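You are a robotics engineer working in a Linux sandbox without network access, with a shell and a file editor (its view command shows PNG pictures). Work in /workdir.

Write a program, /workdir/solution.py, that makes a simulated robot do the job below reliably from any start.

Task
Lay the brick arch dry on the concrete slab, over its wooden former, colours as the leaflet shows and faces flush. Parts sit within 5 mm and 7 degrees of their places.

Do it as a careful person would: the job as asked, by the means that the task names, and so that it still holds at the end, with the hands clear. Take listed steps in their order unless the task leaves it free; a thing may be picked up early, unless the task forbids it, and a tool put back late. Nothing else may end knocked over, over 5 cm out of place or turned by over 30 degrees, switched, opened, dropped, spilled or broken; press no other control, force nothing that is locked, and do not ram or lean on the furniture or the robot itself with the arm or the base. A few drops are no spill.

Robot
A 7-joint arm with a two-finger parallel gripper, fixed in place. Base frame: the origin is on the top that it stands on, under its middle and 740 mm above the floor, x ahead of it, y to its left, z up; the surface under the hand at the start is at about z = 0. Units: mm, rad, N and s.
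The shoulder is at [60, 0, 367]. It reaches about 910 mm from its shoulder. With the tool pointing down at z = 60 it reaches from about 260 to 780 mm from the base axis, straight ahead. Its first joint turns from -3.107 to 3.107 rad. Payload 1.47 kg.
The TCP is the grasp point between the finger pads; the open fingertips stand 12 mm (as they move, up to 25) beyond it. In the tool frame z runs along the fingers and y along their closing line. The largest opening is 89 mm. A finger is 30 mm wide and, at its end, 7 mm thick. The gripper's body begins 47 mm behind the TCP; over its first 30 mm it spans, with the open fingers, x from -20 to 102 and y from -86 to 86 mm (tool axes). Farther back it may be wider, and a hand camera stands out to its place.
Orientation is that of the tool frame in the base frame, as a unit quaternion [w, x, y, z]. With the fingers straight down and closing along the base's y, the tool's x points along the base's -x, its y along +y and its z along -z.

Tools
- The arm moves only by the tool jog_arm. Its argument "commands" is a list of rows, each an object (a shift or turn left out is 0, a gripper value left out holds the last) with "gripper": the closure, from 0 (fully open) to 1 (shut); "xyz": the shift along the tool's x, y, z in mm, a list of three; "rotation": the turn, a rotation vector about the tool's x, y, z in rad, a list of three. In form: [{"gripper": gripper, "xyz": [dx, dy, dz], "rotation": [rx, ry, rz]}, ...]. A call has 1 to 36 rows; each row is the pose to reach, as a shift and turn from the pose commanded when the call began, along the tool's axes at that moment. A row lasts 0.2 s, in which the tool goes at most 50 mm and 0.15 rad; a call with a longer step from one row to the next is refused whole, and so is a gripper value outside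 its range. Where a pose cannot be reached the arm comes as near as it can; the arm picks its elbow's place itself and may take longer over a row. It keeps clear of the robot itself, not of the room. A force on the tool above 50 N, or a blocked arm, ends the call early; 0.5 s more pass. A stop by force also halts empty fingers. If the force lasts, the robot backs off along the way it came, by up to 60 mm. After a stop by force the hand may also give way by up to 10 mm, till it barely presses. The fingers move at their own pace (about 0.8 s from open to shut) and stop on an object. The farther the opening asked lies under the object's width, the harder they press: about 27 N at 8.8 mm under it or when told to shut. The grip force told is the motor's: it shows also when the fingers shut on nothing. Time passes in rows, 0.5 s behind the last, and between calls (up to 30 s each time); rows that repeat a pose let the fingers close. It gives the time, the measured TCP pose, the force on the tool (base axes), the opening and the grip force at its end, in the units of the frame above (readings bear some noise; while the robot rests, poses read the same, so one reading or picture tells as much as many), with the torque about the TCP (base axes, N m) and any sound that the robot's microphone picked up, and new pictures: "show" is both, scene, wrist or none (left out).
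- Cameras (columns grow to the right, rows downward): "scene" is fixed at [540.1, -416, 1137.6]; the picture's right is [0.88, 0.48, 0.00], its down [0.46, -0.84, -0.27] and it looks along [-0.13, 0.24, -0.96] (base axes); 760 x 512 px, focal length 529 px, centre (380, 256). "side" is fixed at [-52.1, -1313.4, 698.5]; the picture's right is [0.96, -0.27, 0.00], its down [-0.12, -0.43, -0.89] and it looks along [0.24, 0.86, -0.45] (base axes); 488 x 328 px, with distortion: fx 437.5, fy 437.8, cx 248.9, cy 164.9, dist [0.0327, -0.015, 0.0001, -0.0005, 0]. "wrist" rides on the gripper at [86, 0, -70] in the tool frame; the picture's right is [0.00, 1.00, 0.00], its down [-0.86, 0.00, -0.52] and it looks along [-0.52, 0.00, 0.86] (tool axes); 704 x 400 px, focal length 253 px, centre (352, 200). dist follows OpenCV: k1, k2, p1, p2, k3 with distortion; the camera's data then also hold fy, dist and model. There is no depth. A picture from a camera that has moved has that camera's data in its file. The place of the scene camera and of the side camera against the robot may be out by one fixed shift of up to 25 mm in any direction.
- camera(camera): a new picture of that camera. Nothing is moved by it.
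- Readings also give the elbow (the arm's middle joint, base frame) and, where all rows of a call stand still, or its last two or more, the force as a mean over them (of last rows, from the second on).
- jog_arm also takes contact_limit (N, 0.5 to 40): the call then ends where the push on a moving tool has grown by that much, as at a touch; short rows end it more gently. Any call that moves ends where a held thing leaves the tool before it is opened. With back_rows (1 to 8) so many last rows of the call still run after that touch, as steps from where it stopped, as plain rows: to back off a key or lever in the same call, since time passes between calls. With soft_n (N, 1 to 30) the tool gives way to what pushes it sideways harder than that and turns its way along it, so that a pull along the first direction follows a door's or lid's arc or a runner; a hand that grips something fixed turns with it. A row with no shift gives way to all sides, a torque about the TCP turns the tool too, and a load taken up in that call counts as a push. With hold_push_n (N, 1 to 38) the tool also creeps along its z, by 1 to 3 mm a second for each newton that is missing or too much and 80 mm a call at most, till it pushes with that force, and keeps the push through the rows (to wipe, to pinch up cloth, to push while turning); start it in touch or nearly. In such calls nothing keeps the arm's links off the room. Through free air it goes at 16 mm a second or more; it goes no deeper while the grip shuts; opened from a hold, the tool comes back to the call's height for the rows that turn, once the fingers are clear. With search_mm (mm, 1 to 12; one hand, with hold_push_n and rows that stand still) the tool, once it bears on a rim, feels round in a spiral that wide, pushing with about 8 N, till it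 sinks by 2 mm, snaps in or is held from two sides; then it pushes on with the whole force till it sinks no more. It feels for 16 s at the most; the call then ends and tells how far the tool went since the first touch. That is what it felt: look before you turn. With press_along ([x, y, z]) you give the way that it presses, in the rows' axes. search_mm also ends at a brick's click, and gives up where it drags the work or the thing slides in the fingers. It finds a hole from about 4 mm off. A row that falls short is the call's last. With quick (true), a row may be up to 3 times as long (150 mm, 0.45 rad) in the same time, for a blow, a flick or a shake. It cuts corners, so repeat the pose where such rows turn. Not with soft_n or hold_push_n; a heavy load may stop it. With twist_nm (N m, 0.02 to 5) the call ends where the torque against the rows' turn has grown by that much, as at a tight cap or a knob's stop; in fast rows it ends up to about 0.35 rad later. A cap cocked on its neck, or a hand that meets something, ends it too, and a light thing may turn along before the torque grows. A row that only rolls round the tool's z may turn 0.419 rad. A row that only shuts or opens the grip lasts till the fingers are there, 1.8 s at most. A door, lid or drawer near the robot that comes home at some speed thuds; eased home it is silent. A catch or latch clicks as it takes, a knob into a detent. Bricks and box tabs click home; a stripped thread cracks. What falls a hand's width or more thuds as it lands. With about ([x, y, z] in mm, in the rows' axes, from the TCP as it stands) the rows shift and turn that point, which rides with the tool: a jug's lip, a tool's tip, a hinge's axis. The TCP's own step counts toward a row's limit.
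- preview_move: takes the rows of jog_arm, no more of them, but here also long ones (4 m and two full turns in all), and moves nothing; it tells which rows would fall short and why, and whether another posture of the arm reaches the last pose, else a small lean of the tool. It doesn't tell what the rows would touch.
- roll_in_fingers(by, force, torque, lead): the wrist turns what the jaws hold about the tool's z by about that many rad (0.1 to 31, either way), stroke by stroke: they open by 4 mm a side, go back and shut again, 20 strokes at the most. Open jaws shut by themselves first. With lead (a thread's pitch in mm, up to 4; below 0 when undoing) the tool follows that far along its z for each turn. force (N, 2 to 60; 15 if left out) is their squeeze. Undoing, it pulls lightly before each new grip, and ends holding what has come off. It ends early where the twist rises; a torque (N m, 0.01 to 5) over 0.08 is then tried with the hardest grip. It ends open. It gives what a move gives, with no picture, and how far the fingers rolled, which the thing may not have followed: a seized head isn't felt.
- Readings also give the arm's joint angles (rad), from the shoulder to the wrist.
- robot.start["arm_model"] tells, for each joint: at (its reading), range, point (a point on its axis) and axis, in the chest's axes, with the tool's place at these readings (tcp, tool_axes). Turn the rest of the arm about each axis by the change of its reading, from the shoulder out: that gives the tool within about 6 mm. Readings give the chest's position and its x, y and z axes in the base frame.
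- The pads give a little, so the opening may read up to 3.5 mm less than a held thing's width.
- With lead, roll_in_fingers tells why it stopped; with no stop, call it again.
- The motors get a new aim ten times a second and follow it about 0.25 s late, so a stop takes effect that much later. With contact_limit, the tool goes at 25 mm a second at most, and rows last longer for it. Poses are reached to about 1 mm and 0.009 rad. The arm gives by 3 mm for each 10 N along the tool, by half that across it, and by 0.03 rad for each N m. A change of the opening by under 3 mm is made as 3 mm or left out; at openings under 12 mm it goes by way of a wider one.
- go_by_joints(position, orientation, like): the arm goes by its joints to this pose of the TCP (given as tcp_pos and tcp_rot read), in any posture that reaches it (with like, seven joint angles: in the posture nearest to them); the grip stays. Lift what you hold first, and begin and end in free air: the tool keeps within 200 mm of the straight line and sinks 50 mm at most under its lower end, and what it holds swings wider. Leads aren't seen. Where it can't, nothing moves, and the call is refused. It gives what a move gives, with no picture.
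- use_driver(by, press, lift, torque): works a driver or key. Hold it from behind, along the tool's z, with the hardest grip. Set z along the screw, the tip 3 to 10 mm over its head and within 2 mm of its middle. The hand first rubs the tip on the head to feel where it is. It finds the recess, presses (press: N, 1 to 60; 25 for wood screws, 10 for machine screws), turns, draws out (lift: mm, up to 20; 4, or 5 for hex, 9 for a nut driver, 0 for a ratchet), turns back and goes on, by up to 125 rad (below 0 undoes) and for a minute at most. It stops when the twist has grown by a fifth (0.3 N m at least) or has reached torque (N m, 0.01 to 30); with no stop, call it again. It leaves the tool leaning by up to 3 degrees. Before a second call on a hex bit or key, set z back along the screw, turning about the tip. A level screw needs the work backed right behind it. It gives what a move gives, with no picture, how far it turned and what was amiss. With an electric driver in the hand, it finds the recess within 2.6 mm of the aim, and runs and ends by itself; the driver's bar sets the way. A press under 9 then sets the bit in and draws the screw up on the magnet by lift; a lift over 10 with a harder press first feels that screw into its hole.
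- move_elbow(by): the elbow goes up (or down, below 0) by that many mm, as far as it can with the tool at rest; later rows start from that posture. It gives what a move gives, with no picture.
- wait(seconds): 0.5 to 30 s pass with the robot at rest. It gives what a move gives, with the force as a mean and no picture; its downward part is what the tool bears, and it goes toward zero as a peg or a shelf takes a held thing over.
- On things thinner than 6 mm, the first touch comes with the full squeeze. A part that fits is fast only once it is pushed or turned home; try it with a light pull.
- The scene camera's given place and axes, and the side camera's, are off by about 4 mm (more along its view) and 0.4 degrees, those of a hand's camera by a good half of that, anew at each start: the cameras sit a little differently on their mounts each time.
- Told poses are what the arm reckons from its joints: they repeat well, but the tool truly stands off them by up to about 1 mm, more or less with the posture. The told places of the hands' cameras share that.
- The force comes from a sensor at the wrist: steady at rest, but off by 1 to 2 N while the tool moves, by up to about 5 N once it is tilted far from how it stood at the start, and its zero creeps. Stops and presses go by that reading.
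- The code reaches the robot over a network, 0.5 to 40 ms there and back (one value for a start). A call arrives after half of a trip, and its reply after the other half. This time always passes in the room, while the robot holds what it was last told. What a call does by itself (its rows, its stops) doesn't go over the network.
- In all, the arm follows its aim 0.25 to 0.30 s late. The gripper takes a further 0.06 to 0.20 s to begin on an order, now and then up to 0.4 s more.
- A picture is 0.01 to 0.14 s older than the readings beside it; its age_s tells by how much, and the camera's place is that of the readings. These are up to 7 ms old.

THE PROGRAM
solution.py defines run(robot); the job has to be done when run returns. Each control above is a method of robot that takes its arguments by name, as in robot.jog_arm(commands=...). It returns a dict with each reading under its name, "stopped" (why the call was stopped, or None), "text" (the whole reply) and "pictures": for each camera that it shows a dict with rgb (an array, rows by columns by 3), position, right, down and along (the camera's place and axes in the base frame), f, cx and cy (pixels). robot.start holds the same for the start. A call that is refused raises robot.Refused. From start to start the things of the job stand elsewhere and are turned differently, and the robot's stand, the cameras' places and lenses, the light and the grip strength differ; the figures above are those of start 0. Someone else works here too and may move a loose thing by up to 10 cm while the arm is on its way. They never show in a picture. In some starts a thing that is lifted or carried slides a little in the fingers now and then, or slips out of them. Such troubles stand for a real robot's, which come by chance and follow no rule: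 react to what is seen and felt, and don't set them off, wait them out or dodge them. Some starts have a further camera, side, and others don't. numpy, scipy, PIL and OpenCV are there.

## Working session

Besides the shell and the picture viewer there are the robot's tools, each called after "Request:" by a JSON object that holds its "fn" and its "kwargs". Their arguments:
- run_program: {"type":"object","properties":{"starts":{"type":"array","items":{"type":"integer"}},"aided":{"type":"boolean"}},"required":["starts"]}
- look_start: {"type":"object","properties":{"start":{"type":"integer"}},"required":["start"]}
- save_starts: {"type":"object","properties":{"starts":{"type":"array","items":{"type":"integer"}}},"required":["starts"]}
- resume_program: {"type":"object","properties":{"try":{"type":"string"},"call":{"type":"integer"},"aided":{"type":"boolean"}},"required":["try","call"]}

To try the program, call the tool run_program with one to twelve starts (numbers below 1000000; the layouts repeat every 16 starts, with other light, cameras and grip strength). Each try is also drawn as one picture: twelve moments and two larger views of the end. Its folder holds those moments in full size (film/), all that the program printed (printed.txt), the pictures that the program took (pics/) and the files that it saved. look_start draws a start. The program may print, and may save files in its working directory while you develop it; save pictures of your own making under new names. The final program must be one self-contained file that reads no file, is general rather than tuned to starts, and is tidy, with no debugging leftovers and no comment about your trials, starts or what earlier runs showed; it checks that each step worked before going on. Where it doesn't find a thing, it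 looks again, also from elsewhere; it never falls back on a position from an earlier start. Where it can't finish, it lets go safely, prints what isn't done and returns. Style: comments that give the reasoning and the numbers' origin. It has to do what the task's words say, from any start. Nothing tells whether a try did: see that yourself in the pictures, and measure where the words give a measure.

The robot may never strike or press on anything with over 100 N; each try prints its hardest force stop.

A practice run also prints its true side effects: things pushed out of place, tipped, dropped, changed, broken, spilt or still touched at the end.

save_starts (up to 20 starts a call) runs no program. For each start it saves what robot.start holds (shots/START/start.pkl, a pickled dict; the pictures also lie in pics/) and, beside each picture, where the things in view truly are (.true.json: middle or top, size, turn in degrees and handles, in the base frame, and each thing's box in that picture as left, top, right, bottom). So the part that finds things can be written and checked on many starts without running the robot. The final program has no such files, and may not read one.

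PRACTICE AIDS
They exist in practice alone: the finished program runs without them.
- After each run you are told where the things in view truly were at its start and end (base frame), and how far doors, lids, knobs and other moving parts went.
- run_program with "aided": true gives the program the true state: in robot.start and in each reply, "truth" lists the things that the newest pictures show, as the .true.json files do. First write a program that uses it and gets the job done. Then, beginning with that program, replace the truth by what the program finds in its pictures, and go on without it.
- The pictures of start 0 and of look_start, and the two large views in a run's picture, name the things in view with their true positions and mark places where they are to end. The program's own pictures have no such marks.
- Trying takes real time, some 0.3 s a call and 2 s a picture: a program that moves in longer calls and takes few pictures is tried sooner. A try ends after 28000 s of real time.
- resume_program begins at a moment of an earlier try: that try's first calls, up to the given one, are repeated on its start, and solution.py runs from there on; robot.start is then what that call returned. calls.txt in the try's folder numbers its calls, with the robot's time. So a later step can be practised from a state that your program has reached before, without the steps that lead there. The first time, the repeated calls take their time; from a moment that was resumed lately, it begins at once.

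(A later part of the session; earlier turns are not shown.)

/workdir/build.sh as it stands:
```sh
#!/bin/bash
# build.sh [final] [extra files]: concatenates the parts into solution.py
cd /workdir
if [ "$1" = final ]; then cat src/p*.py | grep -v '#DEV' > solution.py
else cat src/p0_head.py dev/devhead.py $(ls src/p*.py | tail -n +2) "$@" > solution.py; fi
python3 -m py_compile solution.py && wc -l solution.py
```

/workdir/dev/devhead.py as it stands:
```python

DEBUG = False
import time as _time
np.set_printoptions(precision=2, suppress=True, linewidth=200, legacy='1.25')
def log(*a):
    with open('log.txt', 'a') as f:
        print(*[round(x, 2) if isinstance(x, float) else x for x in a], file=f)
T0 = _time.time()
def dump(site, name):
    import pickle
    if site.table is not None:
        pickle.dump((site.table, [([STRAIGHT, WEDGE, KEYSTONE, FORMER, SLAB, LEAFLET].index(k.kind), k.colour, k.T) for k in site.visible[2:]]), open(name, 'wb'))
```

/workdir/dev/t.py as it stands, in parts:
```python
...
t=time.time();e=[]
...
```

View /workdir/v/a.png

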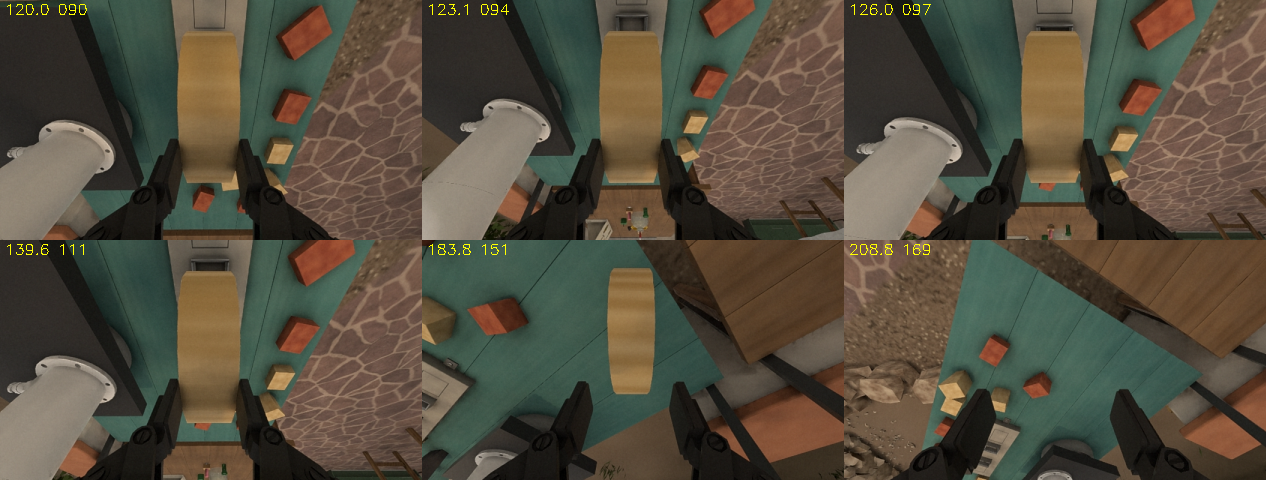

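```bash
cd /workdir; awk '$2>187 && $2<200' runs/019_start620/calls.txt; cat > solution.py <<'E'
import numpy as np
def run(robot):
    def show(r):
        print(r["t"], np.round(r["tcp_pos"]), r["grip_width"], [(t.get("middle"), t.get("turned"), t.get("tilt")) for t in r.get("truth", []) if "former" in str(t)][:1], (r.get("stopped") or "")[:40])
    show(robot.start)
    for _ in range(4):
        show(robot.camera(camera="scene"))
        robot.wait(seconds=0.5)
E
```

```text
130 188.2 s jog_arm
131 189.4 s jog_arm
132 191.3 s jog_arm
133 192.6 s jog_arm
134 194.0 s go_by_joints
135 194.8 s jog_arm
136 198.0 s jog_arm
137 199.4 s jog_arm
```

Request:
{"fn": "resume_program", "kwargs": {"try": "019_start620", "call": 134, "aided": true}}

```text
start 620: the program crashed; ended at 194 s after 1 calls; force stops 0; side effects: arch former on the floor; arch former does not stay where it was left; picture: runs/020_start620/film.png
truly, at the start (base frame, mm): wooden former middle [163.0, -233.0, 87.0], turned -75.0 degrees; red straight brick middle [485.0, 44.0, 15.0], turned 78.0 degrees; red straight brick middle [469.0, 186.0, 15.0], turned -139.0 degrees; beige straight brick middle [487.0, -88.0, 15.0], turned -95.0 degrees; beige straight brick middle [439.0, 391.0, 15.0], turned 115.0 degrees; red straight brick middle [432.0, -337.0, 15.0], turned -98.0 degrees; red straight brick middle [491.0, 572.0, 15.0], turned -82.0 degrees; beige wedge brick middle [361.0, -177.0, 20.0], turned 101.0 degrees; beige wedge brick middle [268.0, 338.0, 20.0], turned 87.0 degrees; red wedge brick middle [282.0, -288.0, 20.0], turned 63.0 degrees; red wedge brick middle [354.0, 496.0, 20.0], turned 91.0 degrees; beige wedge brick middle [486.0, -195.0, 33.0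], turned 40.0 degrees; beige wedge brick middle [331.0, 650.0, 33.0], turned 30.0 degrees; red wedge brick middle [172.0, 512.0, 33.0], turned -166.0 degrees; red wedge brick middle [202.0, 651.0, 33.0], turned -123.0 degrees; grey keystone middle [186.0, 379.0, 42.0], turned -27.0 degrees
truly, at the end (base frame, mm): wooden former middle [-121.0, -316.0, 94.0], turned -5.0 degrees; red straight brick middle [485.0, 44.0, 15.0], turned 78.0 degrees; red straight brick middle [469.0, 186.0, 15.0], turned -139.0 degrees; beige straight brick middle [487.0, -88.0, 15.0], turned -95.0 degrees; beige straight brick middle [439.0, 391.0, 15.0], turned 115.0 degrees; red straight brick middle [432.0, -337.0, 15.0], turned -98.0 degrees; red straight brick middle [491.0, 572.0, 15.0], turned -82.0 degrees; beige wedge brick middle [361.0, -177.0, 20.0], turned 101.0 degrees; beige wedge brick middle [268.0, 338.0, 20.0], turned 87.0 degrees; red wedge brick middle [282.0, -288.0, 20.0], turned 63.0 degrees; red wedge brick middle [354.0, 496.0, 20.0], turned 91.0 degrees; beige wedge brick middle [486.0, -195.0, 33.0], turned 40.0 degrees; beige wedge brick middle [331.0, 650.0, 33.0], turned 30.0 degrees; red wedge brick middle [172.0, 512.0, 33.0], turned -166.0 degrees; red wedge brick middle [202.0, 651.0, 33.0], turned -123.0 degrees; grey keystone middle [186.0, 379.0, 42.0], turned -27.0 degrees
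194.0 [ 282. -374.  254.] 29.6 [(None, None, 153)] the held thing left the tool; the comman
Traceback (most recent call last):
  File "solution.py", line 7, in run
    show(robot.camera(camera="scene"))
    ~~~~^^^^^^^^^^^^^^^^^^^^^^^^^^^^^^
  File "solution.py", line 4, in show
    print(r["t"], np.round(r["tcp_pos"]), r["grip_width"], [(t.get("middle"), t.get("turned"), t.get("tilt")) for t in r.get("truth", []) if "former" in str(t)][:1], (r.get("stopped") or "")[:40])
          ~^^^^^
KeyError: 't'
```

```bash
cd /workdir; ./build.sh; grep -v "^    jog" runs/019_start613/log.txt | grep -v "drift\|slid?" | awk '/^MOVE 14/{f=1} f' | grep "MOVE\|  at \|ARCH\|outcome\|LAID\|doubt\|DROP" | cut -c1-215 | head -64
```

```text
2210 solution.py
MOVE 14 red wedge brick [762.95 321.41  36.19] -> [590.   233.    36.09] cost 1.65 w 52.86 lean 20 20 real 9704.8
  outcome seated
  LAID []
MOVE 14 red wedge brick [589.97 234.7   35.82] -> [335.12 -95.81 225.28] cost 0.37 w 50.0 lean 10 10 real 9729.2
  at [ 0.58 -0.34  0.66] 0.18 F [-0.1 -0.9  1.7]
  outcome seated
  doubt red wedge brick [394.03 -36.76 224.27] [0.   0.05 0.91 0.  ]
  LAID [(14, array([-0.17,  0.11,  0.94]), 1.8)]
  ARCH [[0.3, 0.4], [0.7, 0.6], [1.1, 0.3], [0.6, 1.0], [0.9, 0.9], [1.3, 0.7], [1.5, 1.0], [2.8, 0.7], [1.7, 0.8], [1.8, 1.0], [2.4, 0.4], [0.9, 0.8], [2.0, 0.5], [83.0, 38.2], [1.0, 1.8], [294.8, 74.0]]
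MOVE 14 red wedge brick [250.88  53.15  29.94] -> [590.   233.    20.93] cost 4.59 w 50.0 lean 40 60 real 9778.89
  outcome seated
  LAID []
MOVE 14 red wedge brick [590.52 233.7   20.8 ] -> [393.64 -37.19 225.33] cost 1.25 w 50.0 lean 20 40 real 9812.04
  at [-0.79  0.51  0.33] 0.39 F [-1.3 -1.9  2. ]
  outcome seated
  LAID [(13, array([ 1.6,  1.2, -2.5]), 0.5)]
MOVE 15 grey keystone [566.72  18.93  46.54] -> [364.39 -66.52 243.17] cost 0.2 w 50.0 lean 0 0 real 9842.07
  outcome blocked
  outcome seated
  LAID []
  ARCH [[0.3, 0.4], [0.7, 0.6], [1.1, 0.3], [0.6, 1.0], [0.9, 0.9], [1.3, 0.7], [1.5, 1.0], [2.8, 0.7], [1.7, 0.8], [1.8, 1.0], [1.0, 0.5], [0.9, 0.8], [2.0, 0.5], [2.2, 0.8], [1.0, 1.8], [429.2, 75.3]]
MOVE 15 grey keystone [ 165.61 -392.01   46.36] -> [364.39 -66.52 243.17] cost 0.29 w 50.0 lean 0 0 real 9896.57
  outcome blocked
  outcome seated
  LAID []
  ARCH [[0.3, 0.4], [0.7, 0.6], [1.1, 0.3], [0.6, 1.0], [0.9, 0.9], [1.3, 0.7], [1.5, 1.0], [2.8, 0.7], [1.7, 0.8], [1.8, 1.0], [1.0, 0.5], [0.9, 0.8], [2.0, 0.5], [2.2, 0.8], [1.0, 1.8], [429.7, 75.5]]
MOVE 15 grey keystone [ 163.62 -391.39   46.29] -> [364.39 -66.52 243.17] cost 0.29 w 50.0 lean 0 0 real 9950.01
  outcome blocked
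  outcome seated
  LAID []
  ARCH [[0.3, 0.4], [0.7, 0.6], [1.1, 0.3], [0.6, 1.0], [0.9, 0.9], [1.3, 0.7], [1.5, 1.0], [2.8, 0.7], [1.7, 0.8], [1.8, 1.0], [1.0, 0.5], [0.9, 0.8], [2.0, 0.5], [2.2, 0.8], [1.0, 1.8], [428.8, 75.2]]
MOVE 15 grey keystone [ 165.36 -391.42   46.35] -> [364.39 -66.52 243.17] cost 0.29 w 50.0 lean 0 0 real 1.44
  outcome blocked
  outcome seated
  LAID []
  ARCH [[0.3, 0.4], [0.7, 0.6], [1.1, 0.3], [0.6, 1.0], [0.9, 0.9], [1.3, 0.7], [1.5, 1.0], [2.8, 0.7], [1.7, 0.8], [1.8, 1.0], [1.0, 0.5], [0.9, 0.8], [2.0, 0.5], [2.2, 0.8], [1.0, 1.8], [428.7, 75.1]]
MOVE 15 grey keystone [ 165.63 -391.41   46.37] -> [364.39 -66.52 243.17] cost 0.29 w 50.0 lean 0 0 real 54.61
  outcome blocked
  outcome seated
  LAID []
  ARCH [[0.3, 0.4], [0.7, 0.6], [1.1, 0.3], [0.6, 1.0], [0.9, 0.9], [1.3, 0.7], [1.5, 1.0], [2.8, 0.7], [1.7, 0.8], [1.8, 1.0], [1.0, 0.5], [0.9, 0.8], [2.0, 0.5], [2.2, 0.8], [1.0, 1.8], [429.2, 75.0]]
MOVE 15 grey keystone [ 163.42 -390.62   46.18] -> [364.39 -66.52 243.17] cost 0.29 w 50.0 lean 0 0 real 107.43
  outcome blocked
  outcome seated
  LAID []
  ARCH [[0.3, 0.4], [0.7, 0.6], [1.1, 0.3], [0.6, 1.0], [0.9, 0.9], [1.3, 0.7], [1.5, 1.0], [2.8, 0.7], [1.7, 0.8], [1.8, 1.0], [1.0, 0.5], [0.9, 0.8], [2.0, 0.5], [2.2, 0.8], [1.0, 1.8], [429.6, 75.5]]
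MOVE 15 grey keystone [ 163.78 -391.4    46.27] -> [364.39 -66.52 243.17] cost 0.29 w 50.0 lean 0 0 real 157.3
  outcome blocked
  outcome seated
  LAID []
  ARCH [[0.3, 0.4], [0.7, 0.6], [1.1, 0.3], [0.6, 1.0], [0.9, 0.9], [3.1, 1.9], [1.5, 1.0], [2.8, 0.7], [1.7, 0.8], [1.8, 1.0], [1.0, 0.5], [2.3, 1.0], [2.0, 0.5], [2.2, 0.8], [1.0, 1.8], [428.9, 75.0]]
MOVE 15 grey keystone [ 164.04 -390.68   46.28] -> [364.39 -66.52 243.17] cost 0.29 w 50.0 lean 0 0 real 208.01
  at [ 0.03 -0.19  0.19] 0.15 F [-0.2  0.   0. ]
  outcome seated
  LAID [(15, array([-0.83,  0.04, -0.95]), 0.9)]
  ARCH [[0.3, 0.4], [0.7, 0.6], [1.1, 0.3], [0.6, 1.0], [0.9, 0.9], [3.1, 1.9], [1.5, 1.0], [2.8, 0.7], [1.7, 0.8], [1.8, 1.0], [1.0, 0.5], [2.3, 1.0], [2.0, 0.5], [2.2, 0.8], [1.0, 1.8], [1.3, 0.9]]
```

```bash
cd /workdir; ls; wc -l src/*.py; ls runs | tail -20
```

```text
__pycache__
build.sh
dev
pics
runs
shots
solution.py
src
start0
truth.py
v
   113 src/p0_head.py
    67 src/p1_arm.py
   208 src/p2_parts.py
   531 src/p3_vision.py
   120 src/p4_motion.py
   385 src/p5_plan.py
   406 src/p6_site.py
   368 src/p7_work.py
  2198 total
018_start499
018_start500
018_start503
018_start504
018_start507
018_start509
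018_start510
019_start609
019_start610
019_start611
019_start612
019_start613
019_start614
019_start615
019_start616
019_start619
019_start620
019_start621
019_start622
020_start620
```

```bash
cd /workdir; cat src/p0_head.py src/p1_arm.py src/p2_parts.py
```

```text
"""Lay a dry brick arch on the slab, over its wooden former.

Units are mm, rad and N. A pose is a 4 x 4 matrix, in the base frame unless said otherwise.
"""
import contextlib
import copy
import functools
import itertools

import cv2
import numpy as np
from scipy.spatial import ConvexHull
from scipy.spatial.transform import Rotation

DEG = np.pi / 180
X, Y, Z = np.eye(3)


# ---------------------------------------------------------------------------------------------
# Poses and solids
# ---------------------------------------------------------------------------------------------

def pose(position=(0, 0, 0), turn=(0, 0, 0)):
    """The pose with this origin and this rotation vector."""
    T = np.eye(4)
    T[:3, :3] = cv2.Rodrigues(np.array(turn, float))[0]
    T[:3, 3] = position
    return T


def frame(origin, x, y, z):
    """The pose with these axes, which rounding may have left a little out of square."""
    left, _, right = np.linalg.svd(np.column_stack([x, y, z]))
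    T = np.eye(4)
    T[:3, :3], T[:3, 3] = left @ right, origin
    return T


def inverse(T):
    back = np.eye(4)
    back[:3, :3], back[:3, 3] = T[:3, :3].T, -T[:3, 3] @ T[:3, :3]
    return back


def place(T, points):
    return np.asarray(points, float) @ T[:3, :3].T + T[:3, 3]


def shifted(T, shift):
    """T moved along the base's axes."""
    return pose(shift) @ T


def turn_of(T):
    return Rotation.from_matrix(T[:3, :3]).as_rotvec()


def apart(A, B):
    """Distance and angle between two poses."""
    cosine = (np.sum(A[:3, :3] * B[:3, :3]) - 1) / 2
    return np.linalg.norm(A[:3, 3] - B[:3, 3]), np.arccos(np.clip(cosine, -1, 1))


def unit(v):
    return v / (np.linalg.norm(v, axis=-1, keepdims=True) + 1e-12)


class Prism:
    """A convex outline in x and z, drawn out along y from y0 to y1."""

    def __init__(self, outline, y0, y1):
        outline = np.array(outline, float)
        self.outline = outline = outline[ConvexHull(outline).vertices]
        n = len(outline)
        self.corners = np.array([(x, y, z) for y in (y0, y1) for x, z in outline])
        step = unit(np.roll(outline, -1, 0) - outline)
        self.normals = np.vstack([np.c_[step[:, 1], np.zeros(n), -step[:, 0]], -Y, Y])
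        self.offsets = (self.corners @ self.normals.T).max(0)
        # Each edge: its two corners, then its two faces.
        self.edges = np.array([edge for i in range(n) for edge in (
            (i, (i + 1) % n, i, n), (n + (i + 1) % n, n + i, i, n + 1),
            (n + i, i, i, (i - 1) % n))])
        self.middle = self.corners.mean(0)
        self.radius = np.linalg.norm(self.corners - self.middle, axis=1).max()

    def distance(self, points):
        """Distance from the nearest face's plane: below 0 inside, never above the true one."""
        return (points @ self.normals.T - self.offsets).max(-1)

    def hides(self, eye, points, grow):
        """Which points lie behind this solid, grown by so many mm, as seen from the eye."""
        room = self.offsets + grow - self.normals @ eye
        rate = (points - eye) @ self.normals.T
        at = room / np.where(abs(rate) < 1e-9, 1e-9, rate)
        enter = np.where(rate < -1e-9, at, 0).max(1)
        leave = np.where(rate >= -1e-9, at, 1).min(1)
        return np.maximum(enter, 0) < np.minimum(leave, 1)

    def skin(self, spacing):
        """Points on all faces, edges and corners."""
        def line(a, b):
            return np.linspace(a, b, int(np.ceil(np.linalg.norm(b - a) / spacing)) + 1)
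        y0, y1 = self.corners[[0, -1], 1]
        rim = np.vstack([line(a, b)[:-1]
                         for a, b in zip(self.outline, np.roll(self.outline, -1, 0))])
        grid = np.array(list(itertools.product(*map(line, rim.min(0), rim.max(0)))))
        grid = grid[(grid @ self.normals[:-2, ::2].T - self.offsets[:-2]).max(1) < -1]
        return np.array([(x, y, z) for y in line(y0, y1) for x, z in rim]
                        + [(x, y, z) for y in (y0, y1) for x, z in grid])


def box(x0, x1, y0, y1, z0, z1):
    return Prism([(x0, z0), (x1, z0), (x1, z1), (x0, z1)], y0, y1)


# ---------------------------------------------------------------------------------------------
# The arm and the hand
# ---------------------------------------------------------------------------------------------

# The links follow from robot.start["arm_model"] with all joints turned back to zero.
SHOULDER = np.array([60.0, 0.0, 367.0])
UPPER_ARM = np.array([52.5, 0.0, 293.0])
FOREARM = np.array([-77.5, 0.0, 342.5])
WRIST_OFFSET, WRIST_TO_TCP = 76.0, 246.8
# Well inside the told ranges; joint 4 also keeps the arm from being quite stretched.
JOINT_LOW = np.array([-2.9, -1.9, -2.9, 0.7, -1.8, -1.5, -2.95])
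JOINT_HIGH = np.array([2.9, 1.9, 2.9, 3.08, 1.8, 2.9, 2.95])
# The wrist camera's told place and axes in the tool frame.
MOUNT = frame([85.7, 0.0, -70.4], Y, [-0.8558, 0, -0.5173], [-0.5173, 0, 0.8558])
FULL_OPENING = 88.9


def links(q):
    """The tool's pose, and the places of the elbow and the wrist, at these joint angles."""
    T = pose(SHOULDER, Z * q[0]) @ pose(turn=Y * q[1]) @ pose(turn=Z * q[2])
    elbow = T @ pose(UPPER_ARM, Y * q[3])
    wrist = elbow @ pose(FOREARM, Z * q[4]) @ pose(turn=Y * q[5])
    tool = wrist @ pose([-WRIST_OFFSET, 0, WRIST_TO_TCP], Z * (q[6] + np.pi))
    return tool, elbow[:3, 3], wrist[:3, 3]


def joints_for(tool):
    """The joint angles for a tool pose with the elbow upright (joint 3 at 0); None if none fit.

    Each angle of joint 7 fixes the wrist's place, and with it the whole arm. The right angle is
    the one at which joint 6's axis stands square to the forearm.
    """
    x, y, z = tool[:3, :3].T
    upper, fore = np.linalg.norm(UPPER_ARM), np.linalg.norm(FOREARM)
    upper_lean, fore_lean = (np.arctan2(v[0], v[2]) for v in (UPPER_ARM, FOREARM))
    q7 = np.linspace(JOINT_LOW[6], JOINT_HIGH[6], 90)
    c, s = np.cos(q7)[:, None], np.sin(q7)[:, None]
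    back, axis6 = s * y - c * x, -s * x - c * y
    wrist = tool[:3, 3] - WRIST_TO_TCP * z + WRIST_OFFSET * back - SHOULDER
    q1, out = np.arctan2(wrist[:, 1], wrist[:, 0]), np.hypot(wrist[:, 0], wrist[:, 1])
    bend = np.arccos(np.clip(((wrist ** 2).sum(1) - upper ** 2 - fore ** 2) / (2 * upper * fore),
                             -1, 1))
    q2 = (np.arctan2(out, wrist[:, 2]) - upper_lean
          - np.arctan2(fore * np.sin(bend), upper + fore * np.cos(bend)))
    q4 = bend + upper_lean - fore_lean
    axis4 = np.c_[-np.sin(q1), np.cos(q1), 0 * q1]
    axis5 = np.sin(q2 + q4)[:, None] * np.cross(axis4, Z) + np.cos(q2 + q4)[:, None] * Z
    q5 = np.arctan2((np.cross(axis4, axis6) * axis5).sum(1), (axis4 * axis6).sum(1))
    q6 = np.arctan2(-(axis5 * back).sum(1), axis5 @ z)
    q, skew = np.c_[q1, q2, 0 * q1, q4, q5, q6, q7], (axis5 * axis6).sum(1)
    fits = ((q >= JOINT_LOW) & (q <= JOINT_HIGH)).all(1)
    k = np.flatnonzero(fits[:-1] & fits[1:] & (skew[:-1] * skew[1:] <= 0))
    found = q[k] + (q[k + 1] - q[k]) * (skew[k] / (skew[k] - skew[k + 1] + 1e-12))[:, None]
    return min(found, key=lambda joints: abs(joints[4]), default=None)


def hand_down(position, heading, lean=0.0):
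    """Fingers down, the camera's side toward heading, the tips swung that way by lean."""
    return pose(position, Z * heading) @ pose(turn=X * np.pi) @ pose(turn=Y * lean)


def aimed_at(point, distance, heading, lean):
    """The tool pose from which the wrist camera looks at the point."""
    tool = hand_down([0, 0, 0], heading, lean)
    return shifted(tool, point - place(tool @ MOUNT, Z * distance))


# ---------------------------------------------------------------------------------------------
# The parts and the arch
# ---------------------------------------------------------------------------------------------

TABLE, GREY, BEIGE, RED, UNSEEN = range(5)
COLOUR_NAMES = {GREY: "grey", BEIGE: "beige", RED: "red"}


class Kind:
    """A shape, with the ways it may rest and the half turns that leave it the same.

    The solids are what pictures are matched with; bulk only hides things and is in the way.
    Leanings are further ways to be found lying, in which it is never set down. Each hold is a
    solid, a point in it and the axis along which the fingers may close there.
    """

    def __init__(self, name, solids, downs=(), half_turns=(Z,), bulk=(), lines=(), centre=None,
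                 holds=None, leanings=()):
        self.name, self.solids, self.lines = name, solids, lines
        self.holds = holds or [(solids[0], solids[0].middle, axis) for axis in (X, Y, Z)]
        self.body = [*solids, *bulk]
        self.corners = np.vstack([s.corners for s in solids])
        self.centre = solids[0].middle if centre is None else np.array(centre, float)
        self.radius = np.linalg.norm(self.corners - self.centre, axis=1).max()
        self.extent = max(np.linalg.norm(s.corners - self.centre, axis=1).max() for s in self.body)
        self.symmetries = [np.eye(4)] + [pose(turn=axis * np.pi) for axis in half_turns]
        self.stances = [self.resting_on(unit(np.array(down, float))) for down in downs]
        self.leanings = [self.resting_on(unit(np.array(down, float))) for down in leanings]

    def skin(self):
        return np.vstack([solid.skin(10) for solid in self.solids])

    def resting_on(self, down):
        """The pose with that direction downward, on z = 0, with the centre over the origin."""
        axis = np.cross(down, -Z)
        T = pose(turn=(unit(axis) if axis.any() else Y) * np.arccos(-down[2]))
        return shifted(T, -np.r_[place(T, self.centre)[:2], place(T, self.corners)[:, 2].min()])


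class Thing:
    def __init__(self, kind, colour, T):
        self.kind, self.colour, self.T = kind, colour, T

    def __str__(self):
        return self.kind.name if self.kind is FORMER else (
            f"{COLOUR_NAMES[self.colour]} {self.kind.name}")

    @property
    def centre(self):
        return place(self.T, self.kind.centre)

    def at(self, T):
        return Thing(self.kind, self.colour, T)

    def distance(self, points):
        local = place(inverse(self.T), points)
        return np.min([s.distance(local) for s in self.kind.body], 0)

    def hides(self, eye, points, grow):
        back = inverse(self.T)
        eye, points = place(back, eye), place(back, points)
        return np.any([s.hides(eye, points, grow) for s in self.kind.body], 0)

    def settled(self, floor=0.0):
        """The thing in the nearest of its stances, on a floor of that height."""
        stance = max((stance @ S for S in self.kind.symmetries for stance in self.kind.stances),
                     key=lambda stance: stance[2, :3] @ self.T[2, :3])
        yaw = (self.T[:3, :3] @ stance[:3, :3].T)[:2, :2]
        heading = np.arctan2(yaw[1, 0] - yaw[0, 1], np.trace(yaw))
        return self.at(pose([*self.centre[:2], floor], Z * heading) @ stance)

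    def error_to(self, goal):
        """How far it is off the goal, in mm and rad, whichever way round it lies."""
        turn = min(apart(self.T @ S, goal)[1] for S in self.kind.symmetries)
        return np.array([np.linalg.norm(self.centre - place(goal, self.kind.centre)), turn])


# Sizes of the kit, measured in pictures. Nine wedges of 20 degrees make a half ring, 85 mm in
# radius to their inner faces, on two piers of three straight bricks.
HALF_WEDGE = 10 * DEG
INNER_RADIUS, WEDGE_LENGTH, KEY_LENGTH, COURSE, DEPTH = 85.0, 66.0, 84.0, 30.0, 50.0
SPRINGING = 3 * COURSE
PIER_MIDDLE = 120.3
SLAB_THICKNESS = 20.0


def wedge_kind(name, length):
    """A wedge: z runs from its narrow end to its wide one, y through the arch."""
    narrow, wide = np.tan(HALF_WEDGE) * (INNER_RADIUS + np.array([0, length])) - 0.1
    outline = [(side * x, z * length / 2) for side in (1, -1) for x, z in ((narrow, -1), (wide, 1))]
    flank = (np.cos(HALF_WEDGE), 0, -np.sin(HALF_WEDGE))
    return Kind(name, [Prism(outline, -DEPTH / 2, DEPTH / 2)], downs=[-Z, flank, Z, Y],
                centre=(0, 0, length / 6 * (wide - narrow) / (wide + narrow)))


def former_kind():
    """A half disc of nine facets on two legs; the origin is between the feet."""
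    angles = 2 * HALF_WEDGE * np.arange(10)
    disc = Prism(np.c_[86.0 * np.cos(angles), SPRINGING + 86.0 * np.sin(angles)], -22, 22)
    legs = [box(x - 15, x + 15, -22, 22, 0, SPRINGING) for x in (-54, 54)]
    facets = [np.array([np.cos(a), 0, np.sin(a)]) for a in angles[1:] - HALF_WEDGE]
    holds = [(disc, SPRINGING * Z + 58 * facet, Y) for facet in facets]
    holds += [(leg, (leg.middle[0], 0, z), X) for leg in legs for z in (45, 60)]
    # It may have fallen on something, with its crown or its feet raised, or rolled on to a facet.
    fallen = [(0, np.sin(a * DEG), -np.cos(a * DEG)) for a in (58, 73, 106)] + facets[:5]
    return Kind("wooden former", [disc, *legs], downs=[-Z, Y], leanings=fallen,
                centre=(0, 0, 103), holds=holds)


def slab_kind():
    """The origin is the middle of the top, on which a line is drawn round each pier's place."""
    lines = []
    for side in (1, -1):
        c = [(side * (PIER_MIDDLE + x), y, 0) for x, y in
             ((-34.6, -25.5), (34.6, -25.5), (34.6, 25.5), (-34.6, 25.5))]
        lines += zip(c, c[1:] + c[:1])
    sockets = [box(x - 20, x + 20, -27, 27, 0, 17) for x in (-54, 54)]
    lugs = box(-204, 204, -13, 13, -SLAB_THICKNESS, -11)
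    return Kind("slab", [box(-180, 180, -60, 60, -SLAB_THICKNESS, 0)], downs=[-Z],
                bulk=[*sockets, lugs], lines=np.array(lines))


def leaflet_kind():
    """A board of 420 by 300 mm that leans back by 30 degrees, toward +x, on a ribbed foot."""
    board = Prism([(0, 5.6), (152.7, 263.8), (155.3, 262.3), (2.6, 4.1)], -210, 210)
    foot = Prism([(0, 0), (150, 255), (195, 0)], -210, 210)
    kind = Kind("leaflet", [board], half_turns=(), bulk=[foot], centre=(30, 0, 50))
    kind.stances = [pose([-30, 0, 0])]
    return kind


STRAIGHT = Kind("straight brick", [box(-34, 34, -DEPTH / 2, DEPTH / 2, -COURSE / 2, COURSE / 2)],
                downs=[-Z, Y, X], half_turns=(X, Y, Z))
WEDGE = wedge_kind("wedge brick", WEDGE_LENGTH)
KEYSTONE = wedge_kind("keystone", KEY_LENGTH)
FORMER, SLAB, LEAFLET = former_kind(), slab_kind(), leaflet_kind()
SLAB_WITH_FORMER = Kind("slab", SLAB.solids + FORMER.solids, bulk=SLAB.body[1:], lines=SLAB.lines)
PART_KINDS = [STRAIGHT, WEDGE, KEYSTONE, FORMER]
SORTS = [(BEIGE, [FORMER]), (RED, [STRAIGHT, WEDGE]), (BEIGE, [STRAIGHT, WEDGE]),
         (GREY, [KEYSTONE])]

# The robot's own plate with its turntable, the flange and its plugs; its column and its mast.
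STAND = Thing(Kind("stand", [box(-138, 138, -131, 216, 66, 101)], bulk=[
    box(-125, 125, -52, 52, 0, 66), box(-52, 52, -125, 125, 0, 66), box(-90, 90, -90, 90, 0, 66),
    box(-5, 125, -65, 65, 101, 112), box(-40, 10, -30, 30, 101, 150)]), GREY, np.eye(4))
COLUMN = Thing(Kind("column", [
    box(8, 112, -52, 52, 112, 430), box(-130, -66, 128, 192, 101, 1200)]), GREY, np.eye(4))

# The leaflet's steps 3 to 9, two bricks each, from the slab upward.
COURSE_COLOURS = [RED, BEIGE, RED, BEIGE, RED, BEIGE, RED]

# The task allows 5 mm and 7 degrees; the rest is left for the camera's error.
GOOD_FIT = np.array([3.8, 5.5 * DEG])


class Seat(Thing):
    """Where a part is to end, and the way by which it leaves there without rubbing."""

    def __init__(self, kind, colour, T, way_out):
        super().__init__(kind, colour, T)
        self.way_out = unit(np.array(way_out, float))

    def suits(self, part):
        return part.kind is self.kind and part.colour == self.colour


def arch_seats(slab):
    """The seats in the leaflet's order: the former, both sides course by course, the keystone."""
    def ring(angle, length):
        return pose(Z * SPRINGING, Y * (np.pi / 2 - angle)) @ pose(Z * (INNER_RADIUS + length / 2))

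    seats = [Seat(FORMER, BEIGE, slab, Z)]
    for course, colour in enumerate(COURSE_COLOURS):
        for half in (slab, slab @ pose(turn=Z * np.pi)):
            if course < 3:      # slightly from outside, past the former's widest point
                T = half @ pose([PIER_MIDDLE, 0, COURSE * (course + 0.5)])
                seats.append(Seat(STRAIGHT, colour, T, T[:3, :3] @ (0.3, 0, 1)))
            else:               # between the former and the brick below
                T = half @ ring((2 * course - 5) * HALF_WEDGE, WEDGE_LENGTH)
                seats.append(Seat(WEDGE, colour, T, T[:3, :3] @ (-1, 0, 0.8)))
    return seats + [Seat(KEYSTONE, GREY, slab @ ring(np.pi / 2, KEY_LENGTH), Z)]


def hand_at(tool, opening):
    """The gripper as a thing, from the told measures and from pictures of it.

    First come the two fingers and their links, which are 55 mm long, so that the tips advance as
    they close; then the body, the camera on its bracket, and the block across from the camera.
    """
    half, tip = opening / 2, fingertip(opening)
    blade = np.array([(0, 0), (7, 0), (15, -10), (16, -50), (0, -50)]) + (half, tip)
    link = [*np.array([(2, -41), (15, -41)]) + (half, tip), (54 + 0.72 * half, -44),
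            (54 + 0.72 * half, -62), (52, -90), (14, -90), (14, -74)]
    solids = [Prism(np.array(outline) * [side, 1], -width, width)
              for outline, width in ((blade, 15), (link, 19)) for side in (1, -1)]
    solids += [box(-53, 53, -23, 23, -80, -45), box(-53, 53, -36, 36, -150, -80),
               box(-15, 15, -108, -72, -100, -58), box(-8, 8, -90, -36, -126, -88),
               box(-15, 15, 36, 57, -118, -81)]
    # Prisms are drawn out along y, so this frame's x is the closing line.
    return Thing(Kind("hand", solids), GREY, tool @ pose(turn=Z * np.pi / 2))


def fingertip(opening):
    """How far the fingertips stand beyond the TCP: 12 mm when open, 25 mm at most."""
    return np.sqrt(55.0 ** 2 - (35.5 - (FULL_OPENING - opening) / 2) ** 2) - 30.0
```

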